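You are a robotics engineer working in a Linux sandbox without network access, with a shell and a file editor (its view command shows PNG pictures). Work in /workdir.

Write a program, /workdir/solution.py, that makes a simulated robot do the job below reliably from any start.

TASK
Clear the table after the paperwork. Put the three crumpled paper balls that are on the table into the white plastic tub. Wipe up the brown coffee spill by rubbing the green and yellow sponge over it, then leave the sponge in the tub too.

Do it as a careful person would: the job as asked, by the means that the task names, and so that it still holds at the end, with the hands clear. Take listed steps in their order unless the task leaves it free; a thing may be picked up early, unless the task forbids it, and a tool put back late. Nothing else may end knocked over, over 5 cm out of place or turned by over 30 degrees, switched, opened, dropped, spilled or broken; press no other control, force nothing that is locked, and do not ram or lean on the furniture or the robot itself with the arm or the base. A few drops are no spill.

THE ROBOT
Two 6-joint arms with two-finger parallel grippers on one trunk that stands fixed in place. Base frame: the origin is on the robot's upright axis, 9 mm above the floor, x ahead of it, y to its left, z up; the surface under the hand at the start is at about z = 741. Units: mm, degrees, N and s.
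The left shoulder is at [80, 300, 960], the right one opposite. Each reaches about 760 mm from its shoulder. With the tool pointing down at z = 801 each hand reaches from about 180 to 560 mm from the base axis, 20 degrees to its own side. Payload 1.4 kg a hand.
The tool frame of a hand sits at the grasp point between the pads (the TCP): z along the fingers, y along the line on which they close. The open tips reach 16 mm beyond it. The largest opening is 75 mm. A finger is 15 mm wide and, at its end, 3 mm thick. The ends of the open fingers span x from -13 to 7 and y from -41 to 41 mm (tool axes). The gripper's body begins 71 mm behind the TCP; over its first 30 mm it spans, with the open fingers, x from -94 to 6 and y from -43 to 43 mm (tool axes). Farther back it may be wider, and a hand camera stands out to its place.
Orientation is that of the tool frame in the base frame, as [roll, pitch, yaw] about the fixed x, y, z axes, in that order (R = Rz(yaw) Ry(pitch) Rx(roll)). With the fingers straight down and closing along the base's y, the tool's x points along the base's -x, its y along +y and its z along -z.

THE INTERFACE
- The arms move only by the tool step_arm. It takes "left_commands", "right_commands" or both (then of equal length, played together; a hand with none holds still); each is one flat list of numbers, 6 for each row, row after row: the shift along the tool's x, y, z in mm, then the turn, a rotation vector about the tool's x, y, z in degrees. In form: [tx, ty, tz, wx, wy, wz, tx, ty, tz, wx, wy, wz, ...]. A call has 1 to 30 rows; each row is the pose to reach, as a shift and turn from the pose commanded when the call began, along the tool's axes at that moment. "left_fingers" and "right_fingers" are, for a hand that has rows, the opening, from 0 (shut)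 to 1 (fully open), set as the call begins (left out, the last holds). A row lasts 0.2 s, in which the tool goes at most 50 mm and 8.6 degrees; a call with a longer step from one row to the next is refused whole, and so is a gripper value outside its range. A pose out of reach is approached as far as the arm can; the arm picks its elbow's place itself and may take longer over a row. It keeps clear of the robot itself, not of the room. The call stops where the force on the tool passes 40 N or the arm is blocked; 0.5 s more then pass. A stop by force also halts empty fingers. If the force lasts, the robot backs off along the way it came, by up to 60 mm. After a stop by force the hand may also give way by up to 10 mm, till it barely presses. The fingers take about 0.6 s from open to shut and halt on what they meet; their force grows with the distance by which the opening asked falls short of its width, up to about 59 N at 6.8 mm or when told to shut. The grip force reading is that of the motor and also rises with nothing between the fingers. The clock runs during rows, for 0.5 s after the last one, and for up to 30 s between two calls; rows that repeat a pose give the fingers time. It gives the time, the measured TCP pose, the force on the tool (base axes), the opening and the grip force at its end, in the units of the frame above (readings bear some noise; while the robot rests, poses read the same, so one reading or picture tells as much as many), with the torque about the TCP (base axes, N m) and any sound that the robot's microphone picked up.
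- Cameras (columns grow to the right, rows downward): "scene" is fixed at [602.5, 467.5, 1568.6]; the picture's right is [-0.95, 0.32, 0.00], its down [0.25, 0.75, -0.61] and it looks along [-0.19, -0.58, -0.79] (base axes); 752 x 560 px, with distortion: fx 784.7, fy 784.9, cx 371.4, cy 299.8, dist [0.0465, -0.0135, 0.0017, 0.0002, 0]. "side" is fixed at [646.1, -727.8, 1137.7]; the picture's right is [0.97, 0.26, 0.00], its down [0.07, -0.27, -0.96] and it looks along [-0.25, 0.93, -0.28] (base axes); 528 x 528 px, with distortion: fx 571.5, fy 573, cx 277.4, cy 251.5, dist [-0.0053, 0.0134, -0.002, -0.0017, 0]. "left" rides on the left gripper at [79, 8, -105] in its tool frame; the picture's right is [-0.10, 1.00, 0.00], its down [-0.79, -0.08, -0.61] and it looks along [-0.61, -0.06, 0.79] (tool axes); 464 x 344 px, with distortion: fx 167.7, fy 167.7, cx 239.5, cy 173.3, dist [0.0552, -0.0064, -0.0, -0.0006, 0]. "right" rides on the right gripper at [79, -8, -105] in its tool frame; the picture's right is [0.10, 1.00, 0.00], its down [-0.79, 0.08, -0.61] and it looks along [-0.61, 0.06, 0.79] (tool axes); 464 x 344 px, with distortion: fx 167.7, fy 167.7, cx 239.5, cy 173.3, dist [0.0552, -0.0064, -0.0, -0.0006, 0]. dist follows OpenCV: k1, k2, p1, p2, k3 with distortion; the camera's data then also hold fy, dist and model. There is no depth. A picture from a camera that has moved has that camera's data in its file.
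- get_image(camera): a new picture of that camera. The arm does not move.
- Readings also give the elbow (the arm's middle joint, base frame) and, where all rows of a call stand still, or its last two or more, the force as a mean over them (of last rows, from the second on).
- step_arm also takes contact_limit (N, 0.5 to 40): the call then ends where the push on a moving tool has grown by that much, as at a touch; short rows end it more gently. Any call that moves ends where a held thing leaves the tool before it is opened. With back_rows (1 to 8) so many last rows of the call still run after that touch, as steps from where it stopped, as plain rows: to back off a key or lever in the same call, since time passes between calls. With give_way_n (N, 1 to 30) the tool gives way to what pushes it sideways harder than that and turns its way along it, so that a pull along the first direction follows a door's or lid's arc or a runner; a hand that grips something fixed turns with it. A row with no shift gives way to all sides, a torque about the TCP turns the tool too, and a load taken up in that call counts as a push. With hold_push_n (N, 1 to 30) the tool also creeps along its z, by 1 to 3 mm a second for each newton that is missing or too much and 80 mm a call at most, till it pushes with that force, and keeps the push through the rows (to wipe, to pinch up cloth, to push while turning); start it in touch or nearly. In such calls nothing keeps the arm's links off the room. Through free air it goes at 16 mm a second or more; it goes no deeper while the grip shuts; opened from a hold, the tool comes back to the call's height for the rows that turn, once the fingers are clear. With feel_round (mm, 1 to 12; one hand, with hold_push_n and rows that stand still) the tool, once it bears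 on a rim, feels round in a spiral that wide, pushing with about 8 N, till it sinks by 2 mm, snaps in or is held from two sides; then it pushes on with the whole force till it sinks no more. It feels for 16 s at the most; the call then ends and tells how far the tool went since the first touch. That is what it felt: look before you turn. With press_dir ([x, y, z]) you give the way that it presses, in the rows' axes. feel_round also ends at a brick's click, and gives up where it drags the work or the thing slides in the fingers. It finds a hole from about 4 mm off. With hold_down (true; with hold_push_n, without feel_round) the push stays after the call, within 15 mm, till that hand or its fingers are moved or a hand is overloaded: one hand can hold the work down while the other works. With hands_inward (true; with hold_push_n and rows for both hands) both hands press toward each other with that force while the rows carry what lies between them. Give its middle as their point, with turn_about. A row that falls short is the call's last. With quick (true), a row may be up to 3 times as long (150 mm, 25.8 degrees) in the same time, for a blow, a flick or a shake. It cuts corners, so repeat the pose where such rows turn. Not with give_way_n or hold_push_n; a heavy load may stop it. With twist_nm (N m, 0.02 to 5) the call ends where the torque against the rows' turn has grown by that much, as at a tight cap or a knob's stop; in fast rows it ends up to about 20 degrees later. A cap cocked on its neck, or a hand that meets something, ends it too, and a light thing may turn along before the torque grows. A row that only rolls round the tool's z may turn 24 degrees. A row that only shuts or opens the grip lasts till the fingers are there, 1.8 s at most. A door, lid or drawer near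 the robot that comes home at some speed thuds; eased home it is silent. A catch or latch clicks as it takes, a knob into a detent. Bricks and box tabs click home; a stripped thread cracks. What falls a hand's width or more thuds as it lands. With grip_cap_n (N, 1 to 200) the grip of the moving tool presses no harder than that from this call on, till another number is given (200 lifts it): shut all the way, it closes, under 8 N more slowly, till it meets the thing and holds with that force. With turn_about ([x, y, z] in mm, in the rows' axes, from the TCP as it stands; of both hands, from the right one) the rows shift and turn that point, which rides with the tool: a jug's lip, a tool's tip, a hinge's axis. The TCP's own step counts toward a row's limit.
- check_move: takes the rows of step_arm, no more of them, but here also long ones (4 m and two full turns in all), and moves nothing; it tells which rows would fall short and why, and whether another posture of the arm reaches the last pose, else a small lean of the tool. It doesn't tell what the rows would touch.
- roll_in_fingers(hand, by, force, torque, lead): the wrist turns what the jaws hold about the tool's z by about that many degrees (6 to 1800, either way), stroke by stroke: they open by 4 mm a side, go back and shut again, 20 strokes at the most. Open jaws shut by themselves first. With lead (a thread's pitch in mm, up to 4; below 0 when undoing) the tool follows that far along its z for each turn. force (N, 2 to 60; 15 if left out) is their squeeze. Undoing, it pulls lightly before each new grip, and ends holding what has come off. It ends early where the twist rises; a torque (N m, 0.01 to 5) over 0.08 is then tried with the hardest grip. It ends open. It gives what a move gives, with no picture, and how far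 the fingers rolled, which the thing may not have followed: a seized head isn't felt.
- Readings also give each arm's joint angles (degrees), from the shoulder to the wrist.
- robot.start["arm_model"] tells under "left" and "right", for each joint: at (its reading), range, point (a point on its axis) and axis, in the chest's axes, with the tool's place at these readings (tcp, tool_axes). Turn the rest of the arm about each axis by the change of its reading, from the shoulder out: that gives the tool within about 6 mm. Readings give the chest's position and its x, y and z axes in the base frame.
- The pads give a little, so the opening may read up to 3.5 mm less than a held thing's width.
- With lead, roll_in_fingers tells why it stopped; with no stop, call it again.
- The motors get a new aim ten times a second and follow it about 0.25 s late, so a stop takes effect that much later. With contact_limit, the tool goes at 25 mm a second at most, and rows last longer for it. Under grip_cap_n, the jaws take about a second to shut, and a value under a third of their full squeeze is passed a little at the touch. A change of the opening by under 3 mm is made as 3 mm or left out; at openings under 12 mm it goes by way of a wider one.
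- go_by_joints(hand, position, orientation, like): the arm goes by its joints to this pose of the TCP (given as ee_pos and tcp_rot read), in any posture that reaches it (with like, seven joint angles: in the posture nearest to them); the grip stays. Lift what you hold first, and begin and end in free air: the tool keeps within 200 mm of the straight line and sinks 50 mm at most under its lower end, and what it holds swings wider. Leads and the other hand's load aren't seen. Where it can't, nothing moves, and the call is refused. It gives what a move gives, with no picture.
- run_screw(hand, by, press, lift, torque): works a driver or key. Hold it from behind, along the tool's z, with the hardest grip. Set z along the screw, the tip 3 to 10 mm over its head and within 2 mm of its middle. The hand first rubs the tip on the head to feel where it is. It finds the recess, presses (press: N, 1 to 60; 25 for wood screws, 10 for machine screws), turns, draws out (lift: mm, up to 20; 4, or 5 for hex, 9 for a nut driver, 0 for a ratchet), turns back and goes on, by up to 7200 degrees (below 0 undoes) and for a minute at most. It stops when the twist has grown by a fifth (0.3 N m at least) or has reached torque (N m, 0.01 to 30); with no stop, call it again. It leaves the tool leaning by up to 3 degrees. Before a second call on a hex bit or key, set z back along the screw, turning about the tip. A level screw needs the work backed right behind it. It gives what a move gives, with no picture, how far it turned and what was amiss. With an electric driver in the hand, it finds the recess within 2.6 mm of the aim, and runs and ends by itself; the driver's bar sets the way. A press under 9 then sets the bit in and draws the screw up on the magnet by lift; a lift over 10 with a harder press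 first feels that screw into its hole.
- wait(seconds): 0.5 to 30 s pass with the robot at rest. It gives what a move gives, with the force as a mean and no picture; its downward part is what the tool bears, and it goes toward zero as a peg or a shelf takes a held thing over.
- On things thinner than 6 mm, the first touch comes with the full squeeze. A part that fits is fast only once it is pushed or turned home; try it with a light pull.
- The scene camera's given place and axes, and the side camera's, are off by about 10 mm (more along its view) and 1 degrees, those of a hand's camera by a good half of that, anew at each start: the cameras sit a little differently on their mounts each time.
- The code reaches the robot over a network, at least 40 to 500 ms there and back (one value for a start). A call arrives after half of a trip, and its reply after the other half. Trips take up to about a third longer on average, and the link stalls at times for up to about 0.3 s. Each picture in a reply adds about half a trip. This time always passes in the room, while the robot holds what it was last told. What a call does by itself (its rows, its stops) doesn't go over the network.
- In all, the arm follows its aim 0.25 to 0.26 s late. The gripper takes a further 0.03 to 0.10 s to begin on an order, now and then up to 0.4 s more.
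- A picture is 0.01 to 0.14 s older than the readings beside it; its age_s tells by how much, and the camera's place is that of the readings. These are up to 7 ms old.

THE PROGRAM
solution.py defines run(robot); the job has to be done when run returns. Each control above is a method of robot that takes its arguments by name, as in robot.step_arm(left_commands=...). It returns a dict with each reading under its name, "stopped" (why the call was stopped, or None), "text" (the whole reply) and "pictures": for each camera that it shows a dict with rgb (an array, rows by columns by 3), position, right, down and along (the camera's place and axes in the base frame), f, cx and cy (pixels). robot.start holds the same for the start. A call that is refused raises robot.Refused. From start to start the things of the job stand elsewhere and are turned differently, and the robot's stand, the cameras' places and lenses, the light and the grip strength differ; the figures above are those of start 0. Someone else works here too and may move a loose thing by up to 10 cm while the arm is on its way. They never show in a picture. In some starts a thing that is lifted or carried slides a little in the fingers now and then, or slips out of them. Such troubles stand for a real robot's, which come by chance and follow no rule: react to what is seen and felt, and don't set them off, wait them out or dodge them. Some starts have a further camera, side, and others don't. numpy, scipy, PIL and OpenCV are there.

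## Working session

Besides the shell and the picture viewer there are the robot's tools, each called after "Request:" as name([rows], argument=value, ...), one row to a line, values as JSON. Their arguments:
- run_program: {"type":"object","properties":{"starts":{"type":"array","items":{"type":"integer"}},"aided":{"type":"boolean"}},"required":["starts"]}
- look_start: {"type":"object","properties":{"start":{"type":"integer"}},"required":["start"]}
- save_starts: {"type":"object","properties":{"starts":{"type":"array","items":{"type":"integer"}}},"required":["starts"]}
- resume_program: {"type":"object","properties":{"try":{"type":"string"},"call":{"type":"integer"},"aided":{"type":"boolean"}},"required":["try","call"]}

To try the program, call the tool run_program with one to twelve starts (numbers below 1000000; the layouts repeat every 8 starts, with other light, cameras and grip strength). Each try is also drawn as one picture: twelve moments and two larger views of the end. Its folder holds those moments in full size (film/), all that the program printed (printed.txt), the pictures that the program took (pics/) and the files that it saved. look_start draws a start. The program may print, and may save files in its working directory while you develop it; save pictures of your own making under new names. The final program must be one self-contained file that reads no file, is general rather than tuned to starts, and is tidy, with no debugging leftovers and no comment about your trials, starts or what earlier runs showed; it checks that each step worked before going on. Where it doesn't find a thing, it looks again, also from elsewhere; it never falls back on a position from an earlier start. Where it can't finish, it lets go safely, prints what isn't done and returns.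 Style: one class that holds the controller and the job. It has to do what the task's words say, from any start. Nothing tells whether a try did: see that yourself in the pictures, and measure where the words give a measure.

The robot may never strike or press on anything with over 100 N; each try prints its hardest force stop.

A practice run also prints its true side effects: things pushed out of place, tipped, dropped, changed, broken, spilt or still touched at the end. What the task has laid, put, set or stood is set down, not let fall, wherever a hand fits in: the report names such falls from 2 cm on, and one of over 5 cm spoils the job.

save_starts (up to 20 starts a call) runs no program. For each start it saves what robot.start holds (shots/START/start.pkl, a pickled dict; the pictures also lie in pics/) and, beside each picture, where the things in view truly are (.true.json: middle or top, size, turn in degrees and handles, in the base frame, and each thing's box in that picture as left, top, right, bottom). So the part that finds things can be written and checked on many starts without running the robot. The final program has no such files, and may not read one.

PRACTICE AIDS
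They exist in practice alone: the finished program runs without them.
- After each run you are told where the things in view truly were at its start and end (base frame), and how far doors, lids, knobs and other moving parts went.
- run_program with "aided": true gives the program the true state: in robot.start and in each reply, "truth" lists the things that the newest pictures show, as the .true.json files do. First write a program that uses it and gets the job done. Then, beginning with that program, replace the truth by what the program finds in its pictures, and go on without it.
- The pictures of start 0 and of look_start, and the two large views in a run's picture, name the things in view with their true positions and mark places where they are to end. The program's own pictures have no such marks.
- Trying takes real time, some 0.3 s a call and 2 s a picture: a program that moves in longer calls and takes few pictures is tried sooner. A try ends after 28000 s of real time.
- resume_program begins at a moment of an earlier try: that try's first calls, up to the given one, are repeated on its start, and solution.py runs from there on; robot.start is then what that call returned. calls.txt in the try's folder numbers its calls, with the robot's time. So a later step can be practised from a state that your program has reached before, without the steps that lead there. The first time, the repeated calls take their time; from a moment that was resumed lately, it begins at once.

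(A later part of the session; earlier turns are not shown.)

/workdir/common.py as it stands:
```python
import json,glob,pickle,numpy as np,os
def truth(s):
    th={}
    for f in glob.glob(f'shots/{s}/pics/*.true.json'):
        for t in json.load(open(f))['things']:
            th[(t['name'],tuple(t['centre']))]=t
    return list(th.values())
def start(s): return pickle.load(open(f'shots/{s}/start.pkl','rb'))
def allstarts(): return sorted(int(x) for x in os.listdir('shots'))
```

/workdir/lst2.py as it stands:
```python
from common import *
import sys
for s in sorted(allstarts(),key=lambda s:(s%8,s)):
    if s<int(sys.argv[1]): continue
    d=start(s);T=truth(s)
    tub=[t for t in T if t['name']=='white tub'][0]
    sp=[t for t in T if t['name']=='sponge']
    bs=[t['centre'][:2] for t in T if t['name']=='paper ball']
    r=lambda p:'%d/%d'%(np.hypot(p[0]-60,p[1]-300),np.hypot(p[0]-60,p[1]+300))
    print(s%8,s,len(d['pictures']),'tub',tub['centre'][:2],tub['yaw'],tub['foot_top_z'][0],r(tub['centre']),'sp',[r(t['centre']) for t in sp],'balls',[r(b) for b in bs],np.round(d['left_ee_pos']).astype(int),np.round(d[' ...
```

View /workdir/v/a.png

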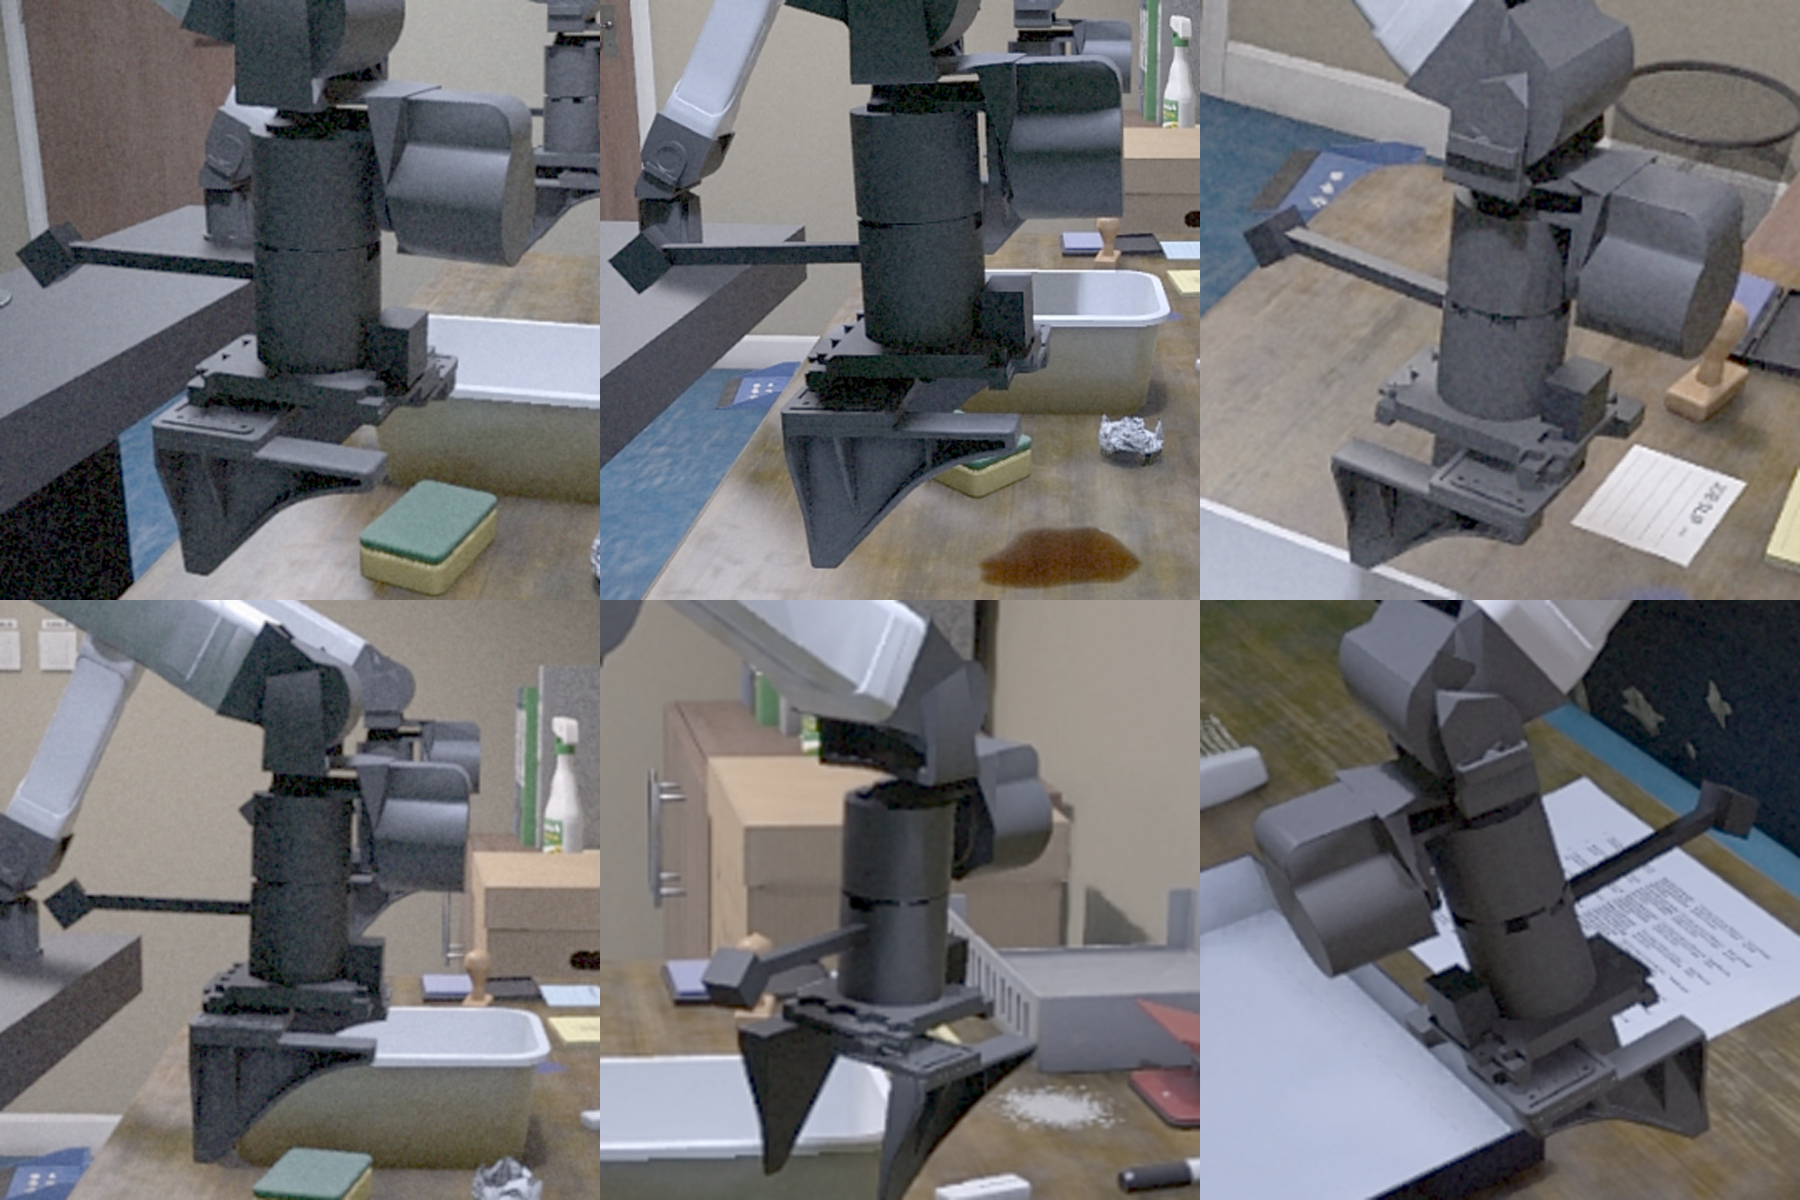

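```bash
cd /workdir; cat > solution.py <<'E'
import numpy as np, time
def run(robot):
    print([a for a in dir(robot) if not a.startswith('_')])
    def show(n,r): print('##',n,list(r.keys()),list(r.get('pictures',{})));print(r['text'])
    t=time.time()
    r=robot.step_arm(left_commands=[0,0,-40,0,0,0,0,0,-80,0,0,0]);show('up',r);print(time.time()-t)
    r=robot.check_move(left_commands=[-400,0,0,0,0,0]);show('check',r)
    r=robot.go_by_joints(hand='right',position=[400,-330,950],orientation=[180,0,180]);show('joints',r)
    r=robot.get_image(camera='scene');show('img',r);print(time.time()-t)
    r=robot.step_arm(right_commands=sum([[0,0,40*i,0,0,0] for i in range(1,5)],[]),right_fingers=0);show('down',r)
    r=robot.step_arm(right_commands=sum([[0,0,5*i,0,0,0] for i in range(1,12)],[]),contact_limit=5);show('touch',r)
    r=robot.step_arm(right_commands=[0,0,0,0,0,0]*3);show('still',r)
    r=robot.step_arm(right_commands=[0,0,0,0,0,0]*10,hold_push_n=5);show('push',r)
    r=robot.step_arm(right_commands=[0,0,-40,0,0,0]);show('up',r)
    r=robot.step_arm(left_commands=sum([[-40*i,0,0,0,0,0] for i in range(1,7)],[]));show('far',r)
    r=robot.step_arm(left_commands=sum([[40*i,0,0,0,0,0] for i in range(1,4)],[]));show('back',r)
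    print(time.time()-t)
E
```

```text
(no output)
```

Request:
run_program(starts=[0], aided=true)

```text
start 0: the program ran to its end; ended at 14 s after 11 calls; force stops 0; side effects: sponge was laid on the spill, not wiped over it; picture: runs/003_start0/film.png
truly, at the start (base frame, mm): paper ball middle [610.0, -200.0, 762.0], turned -171.0 degrees; white tub middle [460.0, 64.0, 791.0], turned -176.0 degrees; paper ball middle [565.0, -95.0, 762.0], turned -83.0 degrees; paper ball middle [715.0, 25.0, 761.0], turned -58.0 degrees; sponge middle [425.0, -96.0, 758.0]; loose job slip middle [552.0, 431.0, 742.0], its own corners [[514.0, 482.0, 741.0], [517.0, 377.0, 741.0], [591.0, 380.0, 741.0], [587.0, 485.0, 742.0]], 100% lying open; rubber stamp middle [528.0, 560.0, 780.0], turned -96.0 degrees; stapler arm middle [704.0, -343.0, 781.0], turned to -0.0 degrees (shut 0.0, open 5.0); staple magazine middle [703.0, -327.0, 765.0], slid to 0.0 (shut 0.0, open 60.0); staple carrier middle [704.0, -344.0, 769.0], turned to -0.0 degrees (shut 0.0, open 10.0); eraser middle [662.0, 143.0, 747.0], turned -156.0 degrees; slip pad middle [655.0, 468.0, 745.0], turned -81.0 degrees; stapler middle [704.0, -344.0, 749.0], turned -177.0 degrees; third printed page middle [414.0, -665.0, 741.0], its own corners [[511.0, -481.0, 741.0], [295.0, -494.0, 741.0], [317.0, -849.0, 745.0], [532.0, -836.0, 743.0]], 100% lying open; second printed page middle [416.0, -667.0, 742.0], its own corners [[515.0, -483.0, 742.0], [299.0, -494.0, 742.0], [317.0, -850.0, 745.0], [533.0, -839.0, 743.0]], 100% lying open; first printed page middle [415.0, -668.0, 742.0], its own corners [[513.0, -484.0, 742.0], [298.0, -496.0, 742.0], [317.0, -851.0, 746.0],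 [533.0, -840.0, 744.0]], 100% lying open
truly, at the end (base frame, mm): paper ball middle [610.0, -200.0, 762.0], turned -171.0 degrees; white tub middle [460.0, 64.0, 791.0], turned -176.0 degrees; paper ball middle [565.0, -95.0, 762.0], turned -83.0 degrees; paper ball middle [715.0, 25.0, 761.0], turned -58.0 degrees; sponge middle [425.0, -96.0, 758.0]; staple magazine middle [703.0, -327.0, 765.0], slid to 0.0 (shut 0.0, open 60.0); stapler arm middle [704.0, -343.0, 781.0], turned to -0.0 degrees (shut 0.0, open 5.0); staple carrier middle [704.0, -344.0, 769.0], turned to -0.0 degrees (shut 0.0, open 10.0); stapler middle [704.0, -344.0, 749.0], turned -177.0 degrees; loose job slip middle [552.0, 431.0, 742.0], its own corners [[514.0, 482.0, 741.0], [517.0, 377.0, 741.0], [591.0, 380.0, 741.0], [587.0, 485.0, 742.0]], 100% lying open; third printed page middle [414.0, -665.0, 741.0], its own corners [[511.0, -481.0, 741.0], [295.0, -494.0, 741.0], [317.0, -849.0, 745.0], [532.0, -836.0, 743.0]], 100% lying open; second printed page middle [416.0, -667.0, 742.0], its own corners [[515.0, -483.0, 742.0], [299.0, -494.0, 742.0], [317.0, -850.0, 745.0], [533.0, -839.0, 743.0]], 100% lying open; first printed page middle [415.0, -668.0, 742.0], its own corners [[513.0, -484.0, 742.0], [298.0, -496.0, 742.0], [317.0, -851.0, 746.0], [533.0, -840.0, 744.0]], 100% lying open; rubber stamp middle [528.0, 560.0, 780.0], turned -96.0 degrees; eraser middle [662.0, 143.0, 747.0], turned -156.0 degrees; slip pad middle [655.0, 468.0, 745.0], turned -81.0 degrees
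truly, parts that move: stapler arm turns from 0 (shut) to 5 (open) degrees: -0 at the start, -0 to -0 on the way, -0 at the end; staple magazine slides from 0 (shut) to 60 (open) mm: 0 at the start, 0 to 0 on the way, 0 at the end; staple carrier turns from 0 (shut) to 10 (open) degrees: -0 at the start, -0 to -0 on the way, -0 at the end
', 'left_grip_width', 'left_grasp_force', 'left_joint angles', 'left_elbow', 'left hand out of reach, approached as far as the arm can', 'right_ee_pos', 'right_tcp_rot', 'right_contact_force', 'right_ft_torque', 'right_grip_width', 'right_grasp_force', 'right_joint angles', 'right_elbow', "left joints allow a turn about the tool's z of", 'chest position', 'chest axes', 'truth', 'pictures'] []
t: 12.9
left_ee_pos: [463.3, 298.3, 961.1]
left_tcp_rot: [179.7, -0.2, 179.3]
left_contact_force: [-9.0, 0.0, -3.2]
left_ft_torque: [0.01, -0.04, 0.0]
left_grip_width: 75.0
left_grasp_force: 0.1
left_joint angles: [0.4, 43.3, 0.0, 49.3, 87.7, 90.3, -0.3]
left_elbow: [261.0, 299.1, 1151.9]
left hand out of reach, approached as far as the arm can: row 2 (row 2: joint 4 at its end (1 is at the shoulder); short by 11.0 mm and 0.0 degrees)
right_ee_pos: [396.7, -330.3, 775.5]
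right_tcp_rot: [-179.8, -0.8, -179.9]
right_contact_force: [-0.4, 0.6, -2.4]
right_ft_torque: [0.02, 0.04, -0.02]
right_grip_width: 0.0
right_grasp_force: 42.2
right_joint angles: [-4.4, 38.3, 0.0, 102.4, 40.0, 90.3, -4.5]
right_elbow: [243.1, -313.9, 1166.9]
left joints allow a turn about the tool's z of: [120.0, -120.0]
chest position: [-0.0, -0.1, 959.9]
chest axes: [[1.0, 0.0, 0.0], [0.0, 1.0, 0.0], [0.0, 0.0, 1.0]]
## back ['stopped', 'text', 't', 'left_ee_pos', 'left_tcp_rot', 'left_contact_force', 'left_ft_torque', 'left_grip_width', 'left_grasp_force', 'left_joint angles', 'left_elbow', 'right_ee_pos', 'right_tcp_rot', 'right_contact_force', 'right_ft_torque', 'right_grip_width', 'right_grasp_force', 'right_joint angles', 'right_elbow', "left joints allow a turn about the tool's z of", 'chest position', 'chest axes', 'truth', 'pictures'] []
t: 14.2
left_ee_pos: [345.3, 299.2, 958.8]
left_tcp_rot: [179.7, -1.1, 179.3]
left_contact_force: [5.3, -0.2, 1.7]
left_ft_torque: [0.01, 0.05, 0.03]
left_grip_width: 75.0
left_grasp_force: 0.1
left_joint angles: [0.4, 13.7, 0.0, 94.2, 73.2, 90.3, -0.3]
left_elbow: [142.8, 299.0, 1216.0]
right_ee_pos: [396.7, -330.3, 775.5]
right_tcp_rot: [-179.8, -0.8, -179.9]
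right_contact_force: [0.2, 0.0, -1.3]
right_ft_torque: [-0.02, 0.02, 0.0]
right_grip_width: 0.0
right_grasp_force: 41.9
right_joint angles: [-4.4, 38.3, 0.0, 102.4, 40.0, 90.3, -4.5]
right_elbow: [243.1, -313.9, 1166.9]
left joints allow a turn about the tool's z of: [120.0, -120.0]
chest position: [-0.0, -0.1, 959.9]
chest axes: [[1.0, 0.0, 0.0], [0.0, 1.0, 0.0], [0.0, 0.0, 1.0]]
11.064164876937866
```

Request:
save_starts(starts=[40,41,42,43,44,45,46,47,48,49,50,51,52,53,54,55,56,57,58,59])

```text
shots/40: start.pkl, pics/000_scene.true.json, pics/000_right.true.json, pics/000_left.true.json, pics/000_side.true.json
shots/41: start.pkl, pics/000_scene.true.json, pics/000_right.true.json, pics/000_left.true.json, pics/000_side.true.json
shots/42: start.pkl, pics/000_scene.true.json, pics/000_right.true.json, pics/000_left.true.json, pics/000_side.true.json
shots/43: start.pkl, pics/000_scene.true.json, pics/000_right.true.json, pics/000_left.true.json, pics/000_side.true.json
shots/44: start.pkl, pics/000_scene.true.json, pics/000_right.true.json, pics/000_left.true.json, pics/000_side.true.json
shots/45: start.pkl, pics/000_scene.true.json, pics/000_right.true.json, pics/000_left.true.json, pics/000_side.true.json
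shots/46: start.pkl, pics/000_scene.true.json, pics/000_right.true.json, pics/000_left.true.json, pics/000_side.true.json
shots/47: start.pkl, pics/000_scene.true.json, pics/000_right.true.json, pics/000_left.true.json, pics/000_side.true.json
shots/48: start.pkl, pics/000_scene.true.json, pics/000_right.true.json, pics/000_left.true.json, pics/000_side.true.json
shots/49: start.pkl, pics/000_scene.true.json, pics/000_right.true.json, pics/000_left.true.json, pics/000_side.true.json
shots/50: start.pkl, pics/000_scene.true.json, pics/000_right.true.json, pics/000_left.true.json, pics/000_side.true.json
shots/51: start.pkl, pics/000_scene.true.json, pics/000_right.true.json, pics/000_left.true.json, pics/000_side.true.json
shots/52: start.pkl, pics/000_scene.true.json, pics/000_right.true.json, pics/000_left.true.json, pics/000_side.true.json
shots/53: start.pkl, pics/000_scene.true.json, pics/000_right.true.json, pics/000_left.true.json, pics/000_side.true.json
shots/54: start.pkl, pics/000_scene.true.json, pics/000_right.true.json, pics/000_left.true.json, pics/000_side.true.json
shots/55: start.pkl, pics/000_scene.true.json, pics/000_right.true.json, pics/000_left.true.json, pics/000_side.true.json
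shots/56: start.pkl, pics/000_scene.true.json, pics/000_right.true.json, pics/000_left.true.json, pics/000_side.true.json
shots/57: start.pkl, pics/000_scene.true.json, pics/000_right.true.json, pics/000_left.true.json, pics/000_side.true.json
shots/58: start.pkl, pics/000_scene.true.json, pics/000_right.true.json, pics/000_left.true.json, pics/000_side.true.json
shots/59: start.pkl, pics/000_scene.true.json, pics/000_right.true.json, pics/000_left.true.json, pics/000_side.true.json
```

```bash
cd /workdir; ls -R runs/003_start0 | head -40; cat runs/003_start0/calls.txt | cut -c1-200; grep -v -E "chest|elbow:|torque:" runs/003_start0/printed.txt | sed -E 's/^(## [a-z]+) .*\] (\[.*\])$/\1 \2/' | awk '/^## /{n=$2} {if ((n=="joints"||n=="down"||n=="touch"||n=="still"||n=="push"||n=="img") && /^left_/) next; print}' | cut -c1-300 | head -110; python3 lst2.py 40 | cut -c1-120
```

```text
runs/003_start0:
calls.txt
film
film.png
pics
printed.txt
solution.py

runs/003_start0/film:
00_0s.png
01_0s.png
02_3s.png
03_3s.png
04_3s.png
05_8s.png
06_8s.png
07_14s.png
08_14s.png
09_14s.png
10_14s.png
11_14s.png

runs/003_start0/pics:
000_left.json
000_left.png
000_right.json
000_right.png
000_scene.json
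000_scene.png
000_side.json
000_side.png
004_scene.json
004_scene.png
1 1.0 s step_arm
2 1.2 s check_move
3 2.3 s go_by_joints
4 2.5 s get_image
5 4.1 s step_arm
6 6.9 s step_arm
7 8.2 s step_arm
8 10.9 s step_arm
9 11.8 s step_arm
10 12.9 s step_arm
11 14.2 s step_arm
['Refused', 'start']
t: 1.0
left_ee_pos: [396.0, 299.4, 959.9]
left_tcp_rot: [179.7, -0.7, 179.4]
left_contact_force: [-3.0, 0.1, -3.1]
left_grip_width: 75.0
left_grasp_force: 0.1
left_joint angles: [0.3, 24.7, 0.0, 79.0, 76.9, 90.3, -0.3]
right_ee_pos: [397.5, -303.3, 884.5]
right_tcp_rot: [-179.7, 0.2, 179.9]
right_contact_force: [-0.5, -0.3, 0.2]
right_grip_width: 75.0
right_grasp_force: 0.1
right_joint angles: [-0.4, 26.7, 0.0, 93.4, 59.7, 90.3, -0.3]
left joints allow a turn about the tool's z of: [120.0, -120.0]
0.7457571029663086
## check []
left hand would fall short: row 1 (row 1: joint 4 at its end (1 is at the shoulder); short by 331.0 mm and 0.0 degrees; no clear posture reaches the last pose from here)
t: 2.3
left_ee_pos: [395.9, 298.5, 960.0]
left_tcp_rot: [179.7, -0.7, 179.3]
left_contact_force: [-0.7, 0.4, -3.0]
left_grip_width: 75.0
left_grasp_force: 0.0
left_joint angles: [0.4, 24.7, 0.0, 79.0, 76.9, 90.3, -0.3]
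right_ee_pos: [398.5, -329.7, 944.4]
right_tcp_rot: [-179.8, -0.8, 179.8]
right_contact_force: [-0.1, 0.2, -2.5]
right_grip_width: 75.0
right_grasp_force: 0.0
right_joint angles: [-4.3, 25.8, 0.0, 81.0, 73.9, 90.3, -4.1]
## img ['scene']
taken
2.500457525253296
t: 4.1
right_ee_pos: [403.2, -331.2, 794.3]
right_tcp_rot: [-179.7, 0.9, -179.9]
right_contact_force: [-0.2, 0.8, 2.0]
right_grip_width: 0.0
right_grasp_force: 42.8
right_joint angles: [-4.5, 35.8, 0.0, 101.5, 41.9, 90.2, -4.5]
right joints allow a turn about the tool's z of: [130.0, -110.0]
t: 6.9
right_ee_pos: [403.1, -330.8, 756.9]
right_tcp_rot: [-179.7, 0.6, -179.9]
right_contact_force: [1.3, 0.7, 0.9]
right_grip_width: 0.0
right_grasp_force: 41.8
right_joint angles: [-4.4, 40.8, 0.0, 103.0, 35.6, 90.3, -4.5]
right joints allow a turn about the tool's z of: [120.0, -110.0]
stopped in row 10 (right hand): the force on the tool changed by as much as was asked; the commanded pose now lies on the row's line, as far along as the tool got
t: 8.2
right_ee_pos: [403.1, -330.8, 756.9]
right_tcp_rot: [-179.7, 0.6, -179.9]
right_contact_force: [1.2, 0.8, 1.1]
right_mean force: [0.1, 0.25, 0.46]
right_grip_width: 0.0
right_grasp_force: 41.9
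right_joint angles: [-4.4, 40.8, 0.0, 103.0, 35.6, 90.3, -4.5]
right joints allow a turn about the tool's z of: [120.0, -110.0]
t: 10.9
right_ee_pos: [404.5, -330.6, 755.5]
right_tcp_rot: [-179.6, 0.9, -179.9]
right_contact_force: [-3.9, 0.3, 8.3]
right_mean force: [-2.91, 0.16, 6.14]
right_grip_width: 0.0
right_grasp_force: 42.0
right_joint angles: [-4.4, 41.0, 0.0, 103.0, 35.1, 90.3, -4.5]
right joints allow a turn about the tool's z of: [120.0, -110.0]
t: 11.8
right_ee_pos: [396.6, -330.3, 775.7]
right_tcp_rot: [-179.8, -0.8, -179.9]
right_contact_force: [0.1, 0.5, -3.0]
right_grip_width: 0.0
right_grasp_force: 42.3
right_joint angles: [-4.4, 38.3, 0.0, 102.4, 40.1, 90.3, -4.5]
right joints allow a turn about the tool's z of: [130.0, -110.0]
t: 12.9
left hand out of reach, approached as far as the arm can: row 2 (row 2: joint 4 at its end (1 is at the shoulder); short by 11.0 mm and 0.0 degrees)
right_ee_pos: [396.7, -330.3, 775.5]
right_tcp_rot: [-179.8, -0.8, -179.9]
right_contact_force: [-0.4, 0.6, -2.4]
right_grip_width: 0.0
right_grasp_force: 42.2
right_joint angles: [-4.4, 38.3, 0.0, 102.4, 40.0, 90.3, -4.5]
left joints allow a turn about the tool's z of: [120.0, -120.0]
t: 14.2
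right_ee_pos: [396.7, -330.3, 775.5]
right_tcp_rot: [-179.8, -0.8, -179.9]
right_contact_force: [0.2, 0.0, -1.3]
right_grip_width: 0.0
right_grasp_force: 41.9
right_joint angles: [-4.4, 38.3, 0.0, 102.4, 40.0, 90.3, -4.5]
left joints allow a turn about the tool's z of: [120.0, -120.0]
11.064164876937866
0 40 4 tub [460.0, 64.0] -176.0 748.0 464/540 sp ['538/418'] balls ['743/559', '641/545', '710/731'] [397 303 885] [ 398
0 48 4 tub [460.0, 64.0] -176.0 751.0 464/540 sp ['538/418'] balls ['743/559', '641/545', '710/731'] [397 303 886] [ 398
0 56 4 tub [353.0, 157.0] -176.0 757.0 326/542 sp ['397/393'] balls ['601/483', '500/498', '578/690'] [398 301 885] [ 39
1 41 4 tub [402.0, 252.0] -173.0 747.0 345/649 sp ['449/558'] balls ['667/663', '589/607', '686/865'] [398 298 885] [ 39
1 49 4 tub [402.0, 252.0] -173.0 748.0 345/649 sp ['449/558'] balls ['667/663', '589/607', '686/865'] [398 302 885] [ 39
1 57 4 tub [462.0, -106.0] 142.0 755.0 571/446 sp ['648/331'] balls ['863/432', '784/374', '913/632'] [397 303 885] [ 39
2 42 4 tub [354.0, 214.0] -174.0 748.0 306/592 sp ['441/319'] balls ['583/534', '523/698', '551/651'] [396 299 885] [ 39
2 50 4 tub [359.0, 164.0] -174.0 758.0 328/551 sp ['486/291'] balls ['618/516', '540/668', '575/626'] [396 300 887] [ 39
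2 58 4 tub [354.0, 214.0] -174.0 745.0 306/592 sp ['441/319'] balls ['583/534', '523/698', '551/651'] [396 299 884] [ 39
3 43 4 tub [347.0, 87.0] -178.0 741.0 357/481 sp ['433/297'] balls ['759/632', '551/449', '708/687'] [397 303 885] [ 399
3 51 4 tub [347.0, 87.0] -178.0 747.0 357/481 sp ['433/297'] balls ['759/632', '551/449', '708/687'] [397 303 885] [ 399
3 59 4 tub [395.0, 139.0] -178.0 755.0 371/552 sp ['416/368'] balls ['771/692', '554/517', '730/753'] [397 299 885] [ 39
4 44 4 tub [354.0, 159.0] -174.0 758.0 326/545 sp ['414/321'] balls ['708/496', '542/493', '662/785'] [393 301 892] [ 39
4 52 4 tub [440.0, -201.0] 141.0 749.0 628/392 sp ['617/168'] balls ['937/395', '803/353', '978/639'] [393 303 888] [ 18
5 45 4 tub [431.0, 111.0] -177.0 750.0 416/553 sp ['480/352'] balls ['678/551', '574/552', '637/742'] [397 301 885] [ 39
5 53 4 tub [378.0, 158.0] -177.0 753.0 348/557 sp ['411/344'] balls ['607/519', '505/535', '575/729'] [397 302 885] [ 39
6 46 4 tub [433.0, 224.0] -177.0 752.0 380/643 sp ['430/482'] balls ['683/662', '691/751', '527/609'] [397 301 886] [ 39
6 54 4 tub [433.0, 224.0] -177.0 749.0 380/643 sp ['430/482'] balls ['683/662', '691/751', '527/609'] [397 303 886] [ 39
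7 47 4 tub [393.0, 151.0] -174.0 751.0 364/560 sp ['532/509'] balls ['715/652', '671/684', '705/784'] [397 304 885] [ 39
7 55 4 tub [393.0, 151.0] -174.0 746.0 364/560 sp ['532/509'] balls ['715/652', '671/684', '705/784'] [397 299 885] [ 39
```

```bash
cd /workdir; cat >> common.py <<'E'
from scipy.spatial.transform import Rotation as Rot
from scipy.optimize import least_squares
def camR(p): return np.array([p['right'],p['down'],p['along']],float).T
def proj(p,X,R=None,C=None):
    R=camR(p) if R is None else R; C=np.array(p['position']) if C is None else C
    Y=(np.asarray(X,float)-C)@R; x=Y[...,0]/Y[...,2]; y=Y[...,1]/Y[...,2]
    k1,k2,p1,p2,k3=p.get('dist',[0]*5); r2=x*x+y*y; g=1+k1*r2+k2*r2*r2+k3*r2**3
    return np.stack([p['f']*(x*g+2*p1*x*y+p2*(r2+2*x*x))+p['cx'],p.get('fy',p['f'])*(y*g+p1*(r2+2*y*y)+2*p2*x*y)+p['cy']],-1)
def corners(t):
    s=np.array(t['size'])/2
    c=np.array([[i,j,k] for i in(-1,1) for j in(-1,1) for k in(-1,1)])*s
    return Rot.from_euler('z',t['yaw'],degrees=True).apply(c)+t['centre']
def truecam(p,things,shape,prior=30.):
    U=[t for t in things if 'box' in t and 'size' in t and t.get('tilt',9)==0 and t['name']!='marker pen']
    R0=camR(p);C0=np.array(p['position'],float)
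    keep=[]
    for t in U:
        Y=(corners(t)-C0)@R0
        if (Y[:,2]>20).all() and (np.hypot(Y[:,0],Y[:,1])/Y[:,2]).max()<1.9: keep.append(t)
    B=[t for t in things if t['name']=='paper ball' and 'box' in t and 0<t['box'][0] and t['box'][2]<shape[1] and 0<t['box'][1] and t['box'][3]<shape[0]]
    def res(x):
        R=Rot.from_rotvec(np.radians(x[3:])).as_matrix()@R0; C=C0+x[:3]; r=[x[:3]/prior,x[3:]/10]
        for t in keep:
            u=proj(p,corners(t),R,C); r.append(np.r_[u.min(0),u.max(0)]-t['box'])
        for t in B:
            u=proj(p,corners(t),R,C); b=np.array(t['box']); r.append(0.5*((u.min(0)+u.max(0))/2-(b[:2]+b[2:])/2))
        return np.concatenate(r)
    s=least_squares(res,np.zeros(6),loss='soft_l1')
    sd=np.sqrt(np.diag(np.linalg.inv(s.jac.T@s.jac)))*0.5
    return s.x,len(keep),len(B),np.sqrt(np.mean(s.fun[6:]**2)) if len(s.fun)>6 else 0,sd
def pose(d,h):
    T=np.eye(4);T[:3,:3]=Rot.from_euler('xyz',d[h+'_tcp_rot'],degrees=True).as_matrix();T[:3,3]=d[h+'_ee_pos'];return T
E
cat > t1.py <<'E'
from common import *
np.set_printoptions(precision=1,suppress=True,linewidth=200)
for s in range(14):
    d=start(s)
    for c in ['scene','right','left']:
        p=d['pictures'][c];th=json.load(open(f'shots/{s}/pics/000_{c}.true.json'))['things']
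        x,n,nb,e,sd=truecam(p,th,p['rgb'].shape)
        ex=''
        if c!='scene':
            T=pose(d,c);ex=(T[:3,:3].T@(p['position']-T[:3,3]),100*T[:3,:3].T@p['along'],p['cx'],p['cy'])
        print(s,c,x,n,nb,round(e,2),sd,*ex)
E
python3 t1.py
```

```text
0 scene [ 10.8 -37.2  45.9   2.7   0.5   0.1] 3 3 7.71 [6.1 3.4 3.3 0.2 0.4 0.1]
0 right [-2.3 30.7 -0.2 -1.9  1.6 -1.8] 1 3 1.19 [6.2 7.1 9.  0.6 1.5 0.8] [  79.3   -7.1 -105.1] [-60.9   5.9  79.1] 239.5 173.3
0 left [-25.5  -2.5  11.4  -0.4  -2.6   0.6] 2 1 6.26 [10.  11.9  9.8  0.7  2.   0.7] [  79.2    7.3 -104.2] [-60.9  -6.   79.1] 239.5 173.3
1 scene [ -2.7 -39.4  35.2  -0.2  -1.    2.2] 3 3 4.91 [11.9 11.3 13.3  0.6  0.8  0.4]
1 right [-9.6 -8.2  8.   2.8  0.9  0.9] 1 2 10.02 [8.6 5.6 8.  0.5 1.1 0.7] [  79.7   -7.  -105.1] [-60.9   6.2  79.1] 239.5 173.3
1 left [ -4.4 -10.2  -0.6  -1.5   0.1   2.2] 1 3 0.85 [7.3 4.9 8.3 0.5 1.1 0.6] [  79.6    7.2 -104. ] [-60.9  -5.9  79.1] 239.5 173.3
2 scene [34.7 -4.  42.8 -0.2  0.4  1.1] 2 2 6.87 [ 9.1  9.9 13.7  0.8  0.4  0.3]
2 right [-2.1  2.1 -0.4  2.2  1.  -4.9] 1 1 15.3 [11.4 12.8 10.5  1.4  1.9  1.7] [  79.7   -7.  -105.1] [-60.8   5.9  79.2] 239.5 173.3
2 left [-19.5   0.3  -1.5   0.5  -1.7   0.8] 2 2 4.09 [8.7 3.8 6.7 0.5 1.8 0.3] [  79.3    7.1 -104.1] [-60.9  -6.1  79.1] 239.5 173.3
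3 scene [-91.2 -44.5  26.4   0.1  -3.7  -0.4] 3 3 3.31 [15.  11.1 19.3  0.5  0.4  0.2]
3 right [-16.3   5.9  20.   -1.2   2.5   2.7] 2 2 7.23 [6.9 6.3 7.6 0.6 0.9 0.8] [  79.9   -6.9 -105.1] [-60.9   6.   79.1] 239.5 173.3
3 left [ 19.4  41.8 -36.8  -4.4  -2.2  -7.9] 2 2 6.58 [6.  2.4 3.6 0.5 1.2 0.4] [  79.1    7.2 -104.2] [-60.9  -6.   79.1] 239.5 173.3
4 scene [37.9 19.5  6.5  0.1  1.2  1.3] 2 3 1.5 [13.2  5.9 12.1  0.2  0.6  0.2]
4 right [ -3.3 -58.1  80.6   0.4   7.3   7.6] 2 1 12.3 [3.6 3.8 7.1 0.5 0.5 0.4] [  80.    -7.  -105.1] [-61.   6.  79.] 239.5 173.3
4 left [0. 0. 0. 0. 0. 0.] 0 0 0 [15. 15. 15.  5.  5.  5.] [  79.5    7.3 -104.2] [-61.  -6.  79.] 239.5 173.3
5 scene [22.9 -8.8 92.8  2.8 -1.4 -1.8] 3 3 8.1 [ 8.8  8.  15.1  0.8  0.7  0.2]
5 right [-32.4  -1.1  51.1  -3.    3.1   2. ] 2 3 3.87 [8.5 4.4 7.3 0.5 1.3 0.5] [  79.9   -7.2 -105. ] [-61.    5.8  79. ] 239.5 173.3
5 left [ 17.  -91.    5.5   9.5   1.1   7.1] 3 1 7.2 [ 9.8 15.6  3.7  1.7  1.4  1.5] [  79.6    6.9 -104.2] [-60.9  -6.   79.1] 239.5 173.3
6 scene [12.5 -1.6 82.8 -2.1 -0.5  0.4] 3 3 4.62 [ 6.8  7.8 10.9  0.5  0.3  0.1]
6 right [-21.   28.7  10.1  -0.3  -2.6  -5.5] 1 3 9.14 [ 9.6 11.7  6.1  0.8  1.   1.2] [  79.8   -6.9 -105.4] [-60.9   6.   79.1] 239.5 173.3
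6 left [ 9.8  6.4 17.8 -1.8  3.5  0.8] 2 2 1.96 [1.  1.4 1.2 0.3 0.3 0.1] [  79.4    7.  -103.8] [-61.  -6.  79.] 239.5 173.3
7 scene [14.8 15.3 58.2 -1.7 -0.5 -1.1] 4 3 7.74 [7.4 5.  7.  0.3 0.3 0.1]
7 right [-7.8  7.5 42.5 -1.8  6.1 -1. ] 2 2 4.86 [ 8.7  5.8 11.3  0.5  1.6  0.7] [  79.3   -6.7 -105.5] [-60.8   6.   79.1] 239.5 173.3
7 left [ 5.9 -5.4  8.   1.7 -0.  -3.3] 3 2 1.05 [3.9 1.6 4.1 0.2 0.9 0.1] [  79.3    7.1 -104. ] [-60.8  -5.9  79.1] 239.5 173.3
8 scene [-40.9 -35.   79.4   5.1  -1.9   0.3] 3 3 7.18 [12.2  4.9 11.6  0.6  0.7  0.1]
8 right [ 5.6 47.2 -0.7 -3.5  2.3 -3.5] 1 3 1.56 [5.7 5.9 9.  0.6 1.5 0.7] [  79.7   -7.  -105. ] [-60.9   6.   79.1] 239.5 173.3
8 left [-92.6 -86.4 -16.    1.9  -8.8   4.2] 3 0 13.88 [ 7.6  7.4 13.1  0.4  2.   0.4] [  79.5    7.2 -104.2] [-61.   -5.9  79. ] 239.5 173.3
9 scene [-21.1 -19.7  13.7   0.8   0.8   0.4] 3 3 3.65 [ 7.1  7.2 10.5  0.3  0.3  0.1]
9 right [-26.6   3.8 -19.7  -3.2  -6.1   4.2] 1 3 3.46 [4.  5.2 7.9 0.9 1.2 0.7] [  79.7   -6.6 -105.1] [-60.9   5.8  79.1] 239.5 173.3
9 left [-6.5  2.7  4.  -1.6  2.2  1.4] 1 0 0.11 [11.5 14.  14.1  1.7  1.2  1.2] [  79.4    7.2 -104. ] [-61.  -6.  79.] 239.5 173.3
10 scene [ 43.4 -28.8  20.4   3.2   2.2  -0.9] 3 3 7.92 [8.  8.3 8.3 0.6 0.6 0.2]
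10 right [-10.5  10.2  -7.5   0.8  -0.5  -6.1] 1 2 0.88 [ 8.7  5.8 12.5  0.6  1.9  0.8] [  79.3   -6.8 -105.1] [-61.    5.7  79. ] 239.5 173.3
10 left [ -4.6 -14.9  47.    2.1   2.3  -1.5] 4 1 12.94 [3.2 3.  3.3 0.3 0.6 0.3] [  79.2    7.  -104.3] [-61.1  -6.1  78.9] 239.5 173.3
11 scene [-42.3 -46.4 197.4  -3.   -0.3   0.2] 4 3 6.1 [24.1  7.3 49.   1.   0.7  0.5]
11 right [-11.   -4.   36.9  -2.4   4.8   1.8] 2 2 2.39 [7.4 7.3 5.9 0.6 1.  0.6] [  79.7   -6.7 -105.3] [-61.   6.  79.] 239.5 173.3
11 left [175.6 -42.9 136.3  -1.3  33.6   0.6] 2 1 10.59 [3.9 6.3 1.1 0.5 0.6 0.3] [  79.1    7.3 -104.1] [-61.  -6.  79.] 239.5 173.3
12 scene [-0.4 86.2 24.8 -1.5 -1.2 -0.6] 2 3 3.04 [5.4 2.7 5.4 0.2 0.4 0.1]
12 right [  0.6 -67.6  60.6   2.1   6.6   8.1] 2 2 16.43 [ 6.1  4.5 13.7  0.9  1.1  0.5] [  79.3   -6.8 -105.3] [-61.    5.9  79. ] 239.5 173.3
12 left [0. 0. 0. 0. 0. 0.] 0 0 0 [15. 15. 15.  5.  5.  5.] [  79.3    7.6 -104.5] [-61.   -6.1  79. ] 239.5 173.3
13 scene [ 16.2 -33.4  30.6  -0.7   1.3   0.8] 5 3 4.4 [3.8 3.4 4.8 0.2 0.2 0.1]
13 right [ -2.5 -10.6   6.    0.8   1.5   4.6] 2 2 2.22 [6.3 4.2 6.1 0.4 1.1 0.5] [  79.7   -7.  -105.1] [-61.    5.8  79. ] 239.5 173.3
13 left [-17.6 -16.1  24.   -0.1   0.9  -1. ] 4 1 13.32 [3.5 2.3 3.9 0.2 0.7 0.2] [  79.5    7.3 -103.7] [-61.   -6.1  79. ] 239.5 173.3
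```

```bash
cd /workdir; cat > lib0.py <<'E'
import numpy as np, pickle
from scipy.spatial.transform import Rotation as Rot
DOWN=np.diag([-1.,1,-1])
def turn(axis,deg): return Rot.from_euler(axis,np.asarray(deg,float)[...,None] if np.ndim(deg) else deg,degrees=True).as_matrix()
def frame(p,R):
    T=np.eye(4);T[:3,:3]=R;T[:3,3]=p;return T
def att(head,tilt,roll=0): return turn('z',head)@turn('y',-tilt)@DOWN@turn('z',roll)
BASE={'left':np.array([60,300,960.]),'right':np.array([60,-300,960.])}
L1,L2,L3,BEND=264.,252.2,74.,13.74
OFF=np.array([44,0,166.3])
LO=np.array([-145,-85,16,-87,-85,-116]);HI=np.array([145,115,170,87,85,116])
def ik(h,T):
    R=T[:3,:3];w=T[:3,3]-R@OFF-BASE[h]
    az=np.degrees(np.arctan2(w[1],w[0]))
    M=turn('z',-az)@R@DOWN
    b,s,r=Rot.from_matrix(M).as_euler('YXZ',degrees=True)
    x=np.hypot(w[0],w[1])-20+L3*np.sin(np.radians(b));z=w[2]+L3*np.cos(np.radians(b))
    c=(x*x+z*z-L1*L1-L2*L2)/(2*L1*L2)
    e=np.arccos(np.clip(c,-1,1))
    a2=np.degrees(np.arctan2(x,z)-np.arctan2(L2*np.sin(e),L1+L2*np.cos(e)))
    a3=np.degrees(e)+BEND
    return np.array([az,a2,a3,180+b-a2-a3,s,r])
def ok(q): return (q>=LO).all() and (q<=HI).all()
def fk(h,q):
    a=np.radians([q[1],q[1]+q[2]-BEND,q[1]+q[2]+q[3]]);L=np.array([L1,L2,L3])
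    w=turn('z',q[0])@np.array([20+L@np.sin(a),0,L@np.cos(a)])+BASE[h]
    R=turn('z',q[0])@Rot.from_euler('YXZ',[q[1:4].sum()-180,q[4],q[5]],degrees=True).as_matrix()@DOWN
    return frame(w+R@OFF,R)
def delta(A,B):
    D=np.linalg.inv(A)@B
    return np.r_[D[:3,3],Rot.from_matrix(D[:3,:3]).as_rotvec(degrees=True)]
class Bot:
    def __init__(s,robot):
        s.robot=robot;s.r=robot.start;s.cmd={h:s.pose(h) for h in BASE};s.log=[];s.n=0
    def pose(s,h): return frame(s.r[h+'_ee_pos'],Rot.from_euler('xyz',s.r[h+'_tcp_rot'],degrees=True).as_matrix())
    def az(s,h,p): return np.degrees(np.arctan2(p[1]-BASE[h][1],p[0]-60))
    def path(s,h,T,step=35):
        q0,q1=ik(h,s.cmd[h]),ik(h,T)
        for n in range(1,200):
            P=[s.cmd[h]]+[fk(h,q0+(q1-q0)*i/n) for i in range(1,n+1)]
            D=np.array([delta(a,b) for a,b in zip(P,P[1:])])
            if np.linalg.norm(D[:,:3],axis=1).max()<step and np.linalg.norm(D[:,3:],axis=1).max()<8: return P[1:]
    def go(s,h,T,step=35,fingers=None,**kw):
        P=s.path(h,T,step)+[T]
        for i in range(0,len(P),30):
            a={h+'_commands':[float(v) for X in P[i:i+30] for v in delta(s.cmd[h],X)]}
            if fingers is not None: a[h+'_fingers']=fingers
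            s.r=s.robot.step_arm(**a,**kw);s.n+=1
            s.cmd[h]=P[i:i+30][-1]
            if s.r['stopped'] or 'out of reach' in s.r['text']:
                print('STOP',s.r['stopped'],[l for l in s.r['text'].split('\n') if 'reach' in l]);s.cmd[h]=s.pose(h);break
        print(s.n,h,'q',ik(h,T).round(1),'dq',(ik(h,s.pose(h))-ik(h,T)).round(2),'dp',(s.pose(h)-T)[:3,3].round(1),'F',s.r[h+'_contact_force'])
    def pic(s,c,tag=''):
        r=s.robot.get_image(camera=c);s.n+=1
        s.log.append(dict(n=s.n,cam=c,tag=tag,truth=r.get('truth'),read={k:v for k,v in s.r.items() if k not in('pictures','truth','text')}))
        pickle.dump(s.log,open('log.pkl','wb'))
        return r['pictures'][c]
np.set_printoptions(precision=1,suppress=True,linewidth=200)
E
cat lib0.py > solution.py; cat >> solution.py <<'E'
def run(robot):
    b=Bot(robot)
    for h in BASE: print(ik(h,b.pose(h)),b.r[h+'_joint angles'],delta(b.pose(h),fk(h,ik(h,b.pose(h)))))
    p=robot.start['pictures']['side']
    v=p['along']; c=p['position']+430*v
    z=np.array([.6,0.0,-.8]);z-=v*(z@v);z/=np.linalg.norm(z)
    R=np.array([np.cross(v,z),v,z]).T;R=Rot.from_matrix(R).as_matrix()
    b.go('left',fk('left',np.array([45,0,90,80,0,0.])))
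    for roll,f in((0,1),(90,1),(90,0),(-90,1)):
        Q=R@turn('z',roll);T=frame(c-Q@[-10,0,-60],Q);print(ok(ik('right',T)))
        b.go('right',T,fingers=f);b.go('right',T);b.pic('side','shape')
    b.go('right',fk('right',np.array([-45,0,90,80,0,0.])),fingers=1)
    b.pic('scene');b.pic('side')
    for h,sg in(('right',1),('left',-1)):
        for q in ([10,10,80,85,0,0],[35,10,80,85,0,0],[35,10,60,85,0,0],[30,40,40,75,0,0],[20,35,50,80,0,80*sg],[20,35,50,80,0,-80*sg],[35,0,100,60,0,0]):
            q=np.array(q,float);q[0]*=sg
            b.go(h,fk(h,q));b.pic(h)
        b.go(h,fk(h,np.array([-45*sg,0,90,80,0,0.])))
E
```

```text
(no output)
```

Request:
run_program(starts=[0], aided=true)

```text
start 0: the program ran to its end; ended at 77 s after 46 calls; force stops 0; side effects: sponge was laid on the spill, not wiped over it; picture: runs/005_start0/film.png
truly, at the start (base frame, mm): paper ball middle [610.0, -200.0, 762.0], turned -171.0 degrees; white tub middle [460.0, 64.0, 791.0], turned -176.0 degrees; paper ball middle [565.0, -95.0, 762.0], turned -83.0 degrees; paper ball middle [715.0, 25.0, 761.0], turned -58.0 degrees; sponge middle [425.0, -96.0, 758.0]; loose job slip middle [552.0, 431.0, 742.0], its own corners [[514.0, 482.0, 741.0], [517.0, 377.0, 741.0], [591.0, 380.0, 741.0], [587.0, 485.0, 742.0]], 100% lying open; rubber stamp middle [528.0, 560.0, 780.0], turned -96.0 degrees; stapler arm middle [704.0, -343.0, 781.0], turned to -0.0 degrees (shut 0.0, open 5.0); staple magazine middle [703.0, -327.0, 765.0], slid to 0.0 (shut 0.0, open 60.0); staple carrier middle [704.0, -344.0, 769.0], turned to -0.0 degrees (shut 0.0, open 10.0); eraser middle [662.0, 143.0, 747.0], turned -156.0 degrees; slip pad middle [655.0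, 468.0, 745.0], turned -81.0 degrees; stapler middle [704.0, -344.0, 749.0], turned -177.0 degrees; third printed page middle [414.0, -665.0, 741.0], its own corners [[511.0, -481.0, 741.0], [295.0, -494.0, 741.0], [317.0, -849.0, 745.0], [532.0, -836.0, 743.0]], 100% lying open; second printed page middle [416.0, -667.0, 742.0], its own corners [[515.0, -483.0, 742.0], [299.0, -494.0, 742.0], [317.0, -850.0, 745.0], [533.0, -839.0, 743.0]], 100% lying open; first printed page middle [415.0, -668.0, 742.0], its own corners [[513.0, -484.0, 742.0], [298.0, -496.0, 742.0], [317.0, -851.0, 746.0], [533.0, -840.0, 744.0]], 100% lying open
truly, at the end (base frame, mm): paper ball middle [610.0, -200.0, 762.0], turned -171.0 degrees; white tub middle [460.0, 64.0, 791.0], turned -176.0 degrees; paper ball middle [565.0, -95.0, 762.0], turned -83.0 degrees; paper ball middle [715.0, 25.0, 761.0], turned -58.0 degrees; sponge middle [425.0, -96.0, 758.0]; third printed page middle [414.0, -665.0, 741.0], its own corners [[511.0, -481.0, 741.0], [295.0, -494.0, 741.0], [317.0, -849.0, 745.0], [532.0, -836.0, 743.0]], 100% lying open; second printed page middle [416.0, -667.0, 742.0], its own corners [[515.0, -483.0, 742.0], [299.0, -494.0, 742.0], [317.0, -850.0, 745.0], [533.0, -839.0, 743.0]], 100% lying open; first printed page middle [415.0, -668.0, 742.0], its own corners [[513.0, -484.0, 742.0], [298.0, -496.0, 742.0], [317.0, -851.0, 746.0], [533.0, -840.0, 744.0]], 100% lying open; rubber stamp middle [528.0, 560.0, 780.0], turned -96.0 degrees; ink pad middle [491.0, 666.0, 748.0], turned -84.0 degrees; loose job slip middle [552.0, 431.0, 742.0], its own corners [[514.0, 482.0, 741.0], [517.0, 377.0, 741.0], [591.0, 380.0, 741.0], [587.0, 485.0, 742.0]], 100% lying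 open
truly, parts that move: stapler arm turns from 0 (shut) to 5 (open) degrees: -0 at the start, -0 to -0 on the way, -0 at the end; staple magazine slides from 0 (shut) to 60 (open) mm: 0 at the start, 0 to 0 on the way, 0 at the end; staple carrier turns from 0 (shut) to 10 (open) degrees: -0 at the start, -0 to -0 on the way, -0 at the end; punch lever turns from 0 (shut) to 17 (open) degrees: -0 at the start, -0 to -0 on the way, -0 at the end
.3  0.5] dp [ 0.9  1.2 -4. ] F [4.8, 0.7, 0.9]
True
8 right q [ -7.1  24.4  86.3  30.8   0.6 -63. ] dq [ 0.2  0.6 -0.1 -0.1 -0.2  0. ] dp [ 0.8  1.5 -4.3] F [4.2, -0.4, 0.0]
9 right q [ -7.1  24.4  86.3  30.8   0.6 -63. ] dq [ 0.2  0.6 -0.1 -0.1 -0.2  0. ] dp [ 0.8  1.5 -4.3] F [4.7, -0.1, 1.1]
True
11 right q [  1.5  20.8  95.7  25.2  -4.7 110.3] dq [-0.2  0.9 -0.6  0.5  0.4 -0.1] dp [ 1.1 -1.2 -5.8] F [8.0, -0.3, 0.7]
12 right q [  1.5  20.8  95.7  25.2  -4.7 110.3] dq [-0.2  1.  -0.7  0.6  0.3 -0.2] dp [ 1.2 -1.  -6. ] F [5.8, 0.4, 0.4]
14 right q [-45.   0.  90.  80.   0.   0.] dq [ 0.3  0.5  0.2 -0.3 -0.2  0. ] dp [ 1.4 -0.5 -3. ] F [0.7, 0.7, -1.5]
17 right q [10. 10. 80. 85.  0. -0.] dq [-0.  -0.5  0.4 -0.1  0.3 -0.5] dp [-1.7  0.7  0.6] F [-3.4, -0.7, -2.8]
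19 right q [35. 10. 80. 85.  0.  0.] dq [-0.1 -0.1 -0.1  0.2  0.3 -0.3] dp [-1.2  0.   1.1] F [-1.9, -1.8, -2.2]
21 right q [35. 10. 60. 85.  0.  0.] dq [-0.2  0.2 -0.2  0.4 -0.  -0.1] dp [ 0.1 -1.6 -0.6] F [-2.1, -1.5, -4.3]
23 right q [30. 40. 40. 75.  0.  0.] dq [ 0.3 -0.2 -0.4  0.7  0.1  0.1] dp [-3.1  1.1  2.9] F [-5.0, -2.8, -2.2]
25 right q [20. 35. 50. 80.  0. 80.] dq [ 0.2  0.5  0.3 -0.2  0.  -0.5] dp [-0.4  2.1 -5. ] F [5.9, 2.8, 2.2]
27 right q [ 20.  35.  50.  80.   0. -80.] dq [ 0.1  0.1  0.4 -0.2 -0.1  0.4] dp [-0.6  0.7 -2.7] F [2.2, 1.6, 1.3]
29 right q [ 35.   0. 100.  60.   0.   0.] dq [-0.3  0.5 -0.4  0.3 -0.1 -0.5] dp [ 1.2 -0.7 -0.5] F [4.0, 1.5, 2.8]
31 right q [-45.   0.  90.  80.   0.   0.] dq [ 0.2  0.4  0.4 -0.3 -0.1  0.3] dp [ 0.5 -0.3 -3.5] F [0.5, 1.7, -2.2]
32 left q [-10.  10.  80.  85.   0.   0.] dq [ 0.2 -0.4  0.5 -0.4 -0.4 -0.1] dp [-0.5  0.2 -0.2] F [-1.1, 0.8, -0.4]
34 left q [-35.  10.  80.  85.   0.  -0.] dq [ 0.3 -0.2  0.2  0.2 -0.1 -0.1] dp [-0.7  1.9  0.5] F [-1.4, 1.0, -0.8]
36 left q [-35.  10.  60.  85.   0.   0.] dq [ 0.3 -0.1  0.7 -0.   0.   0. ] dp [-0.4  2.2 -2.8] F [-1.8, 1.5, -2.7]
38 left q [-30.  40.  40.  75.   0.   0.] dq [-0.2 -0.  -0.3  0.8 -0.  -0. ] dp [-2.8  0.   1.2] F [-8.1, 4.3, -4.1]
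40 left q [-20.  35.  50.  80.   0. -80.] dq [-0.3  1.2 -1.1  0.  -0.   0.5] dp [ 2.8 -3.8 -4. ] F [4.9, -2.7, 2.1]
42 left q [-20.  35.  50.  80.   0.  80.] dq [-0.2  0.8 -0.2  0.1 -0.1 -0.3] dp [-0.4 -2.  -4.9] F [-4.7, 2.4, -4.8]
44 left q [-35.   0. 100.  60.   0.  -0.] dq [ 0.4  0.8 -1.1  0.9 -0.2  0.4] dp [1.4 0.8 0.6] F [3.3, -0.6, 1.5]
46 left q [45.  0. 90. 80.  0. -0.] dq [-0.1 -0.1  0.4 -0.2  0.2 -0.1] dp [-0.2 -0.2 -1.5] F [-0.9, -1.7, -3.5]
```

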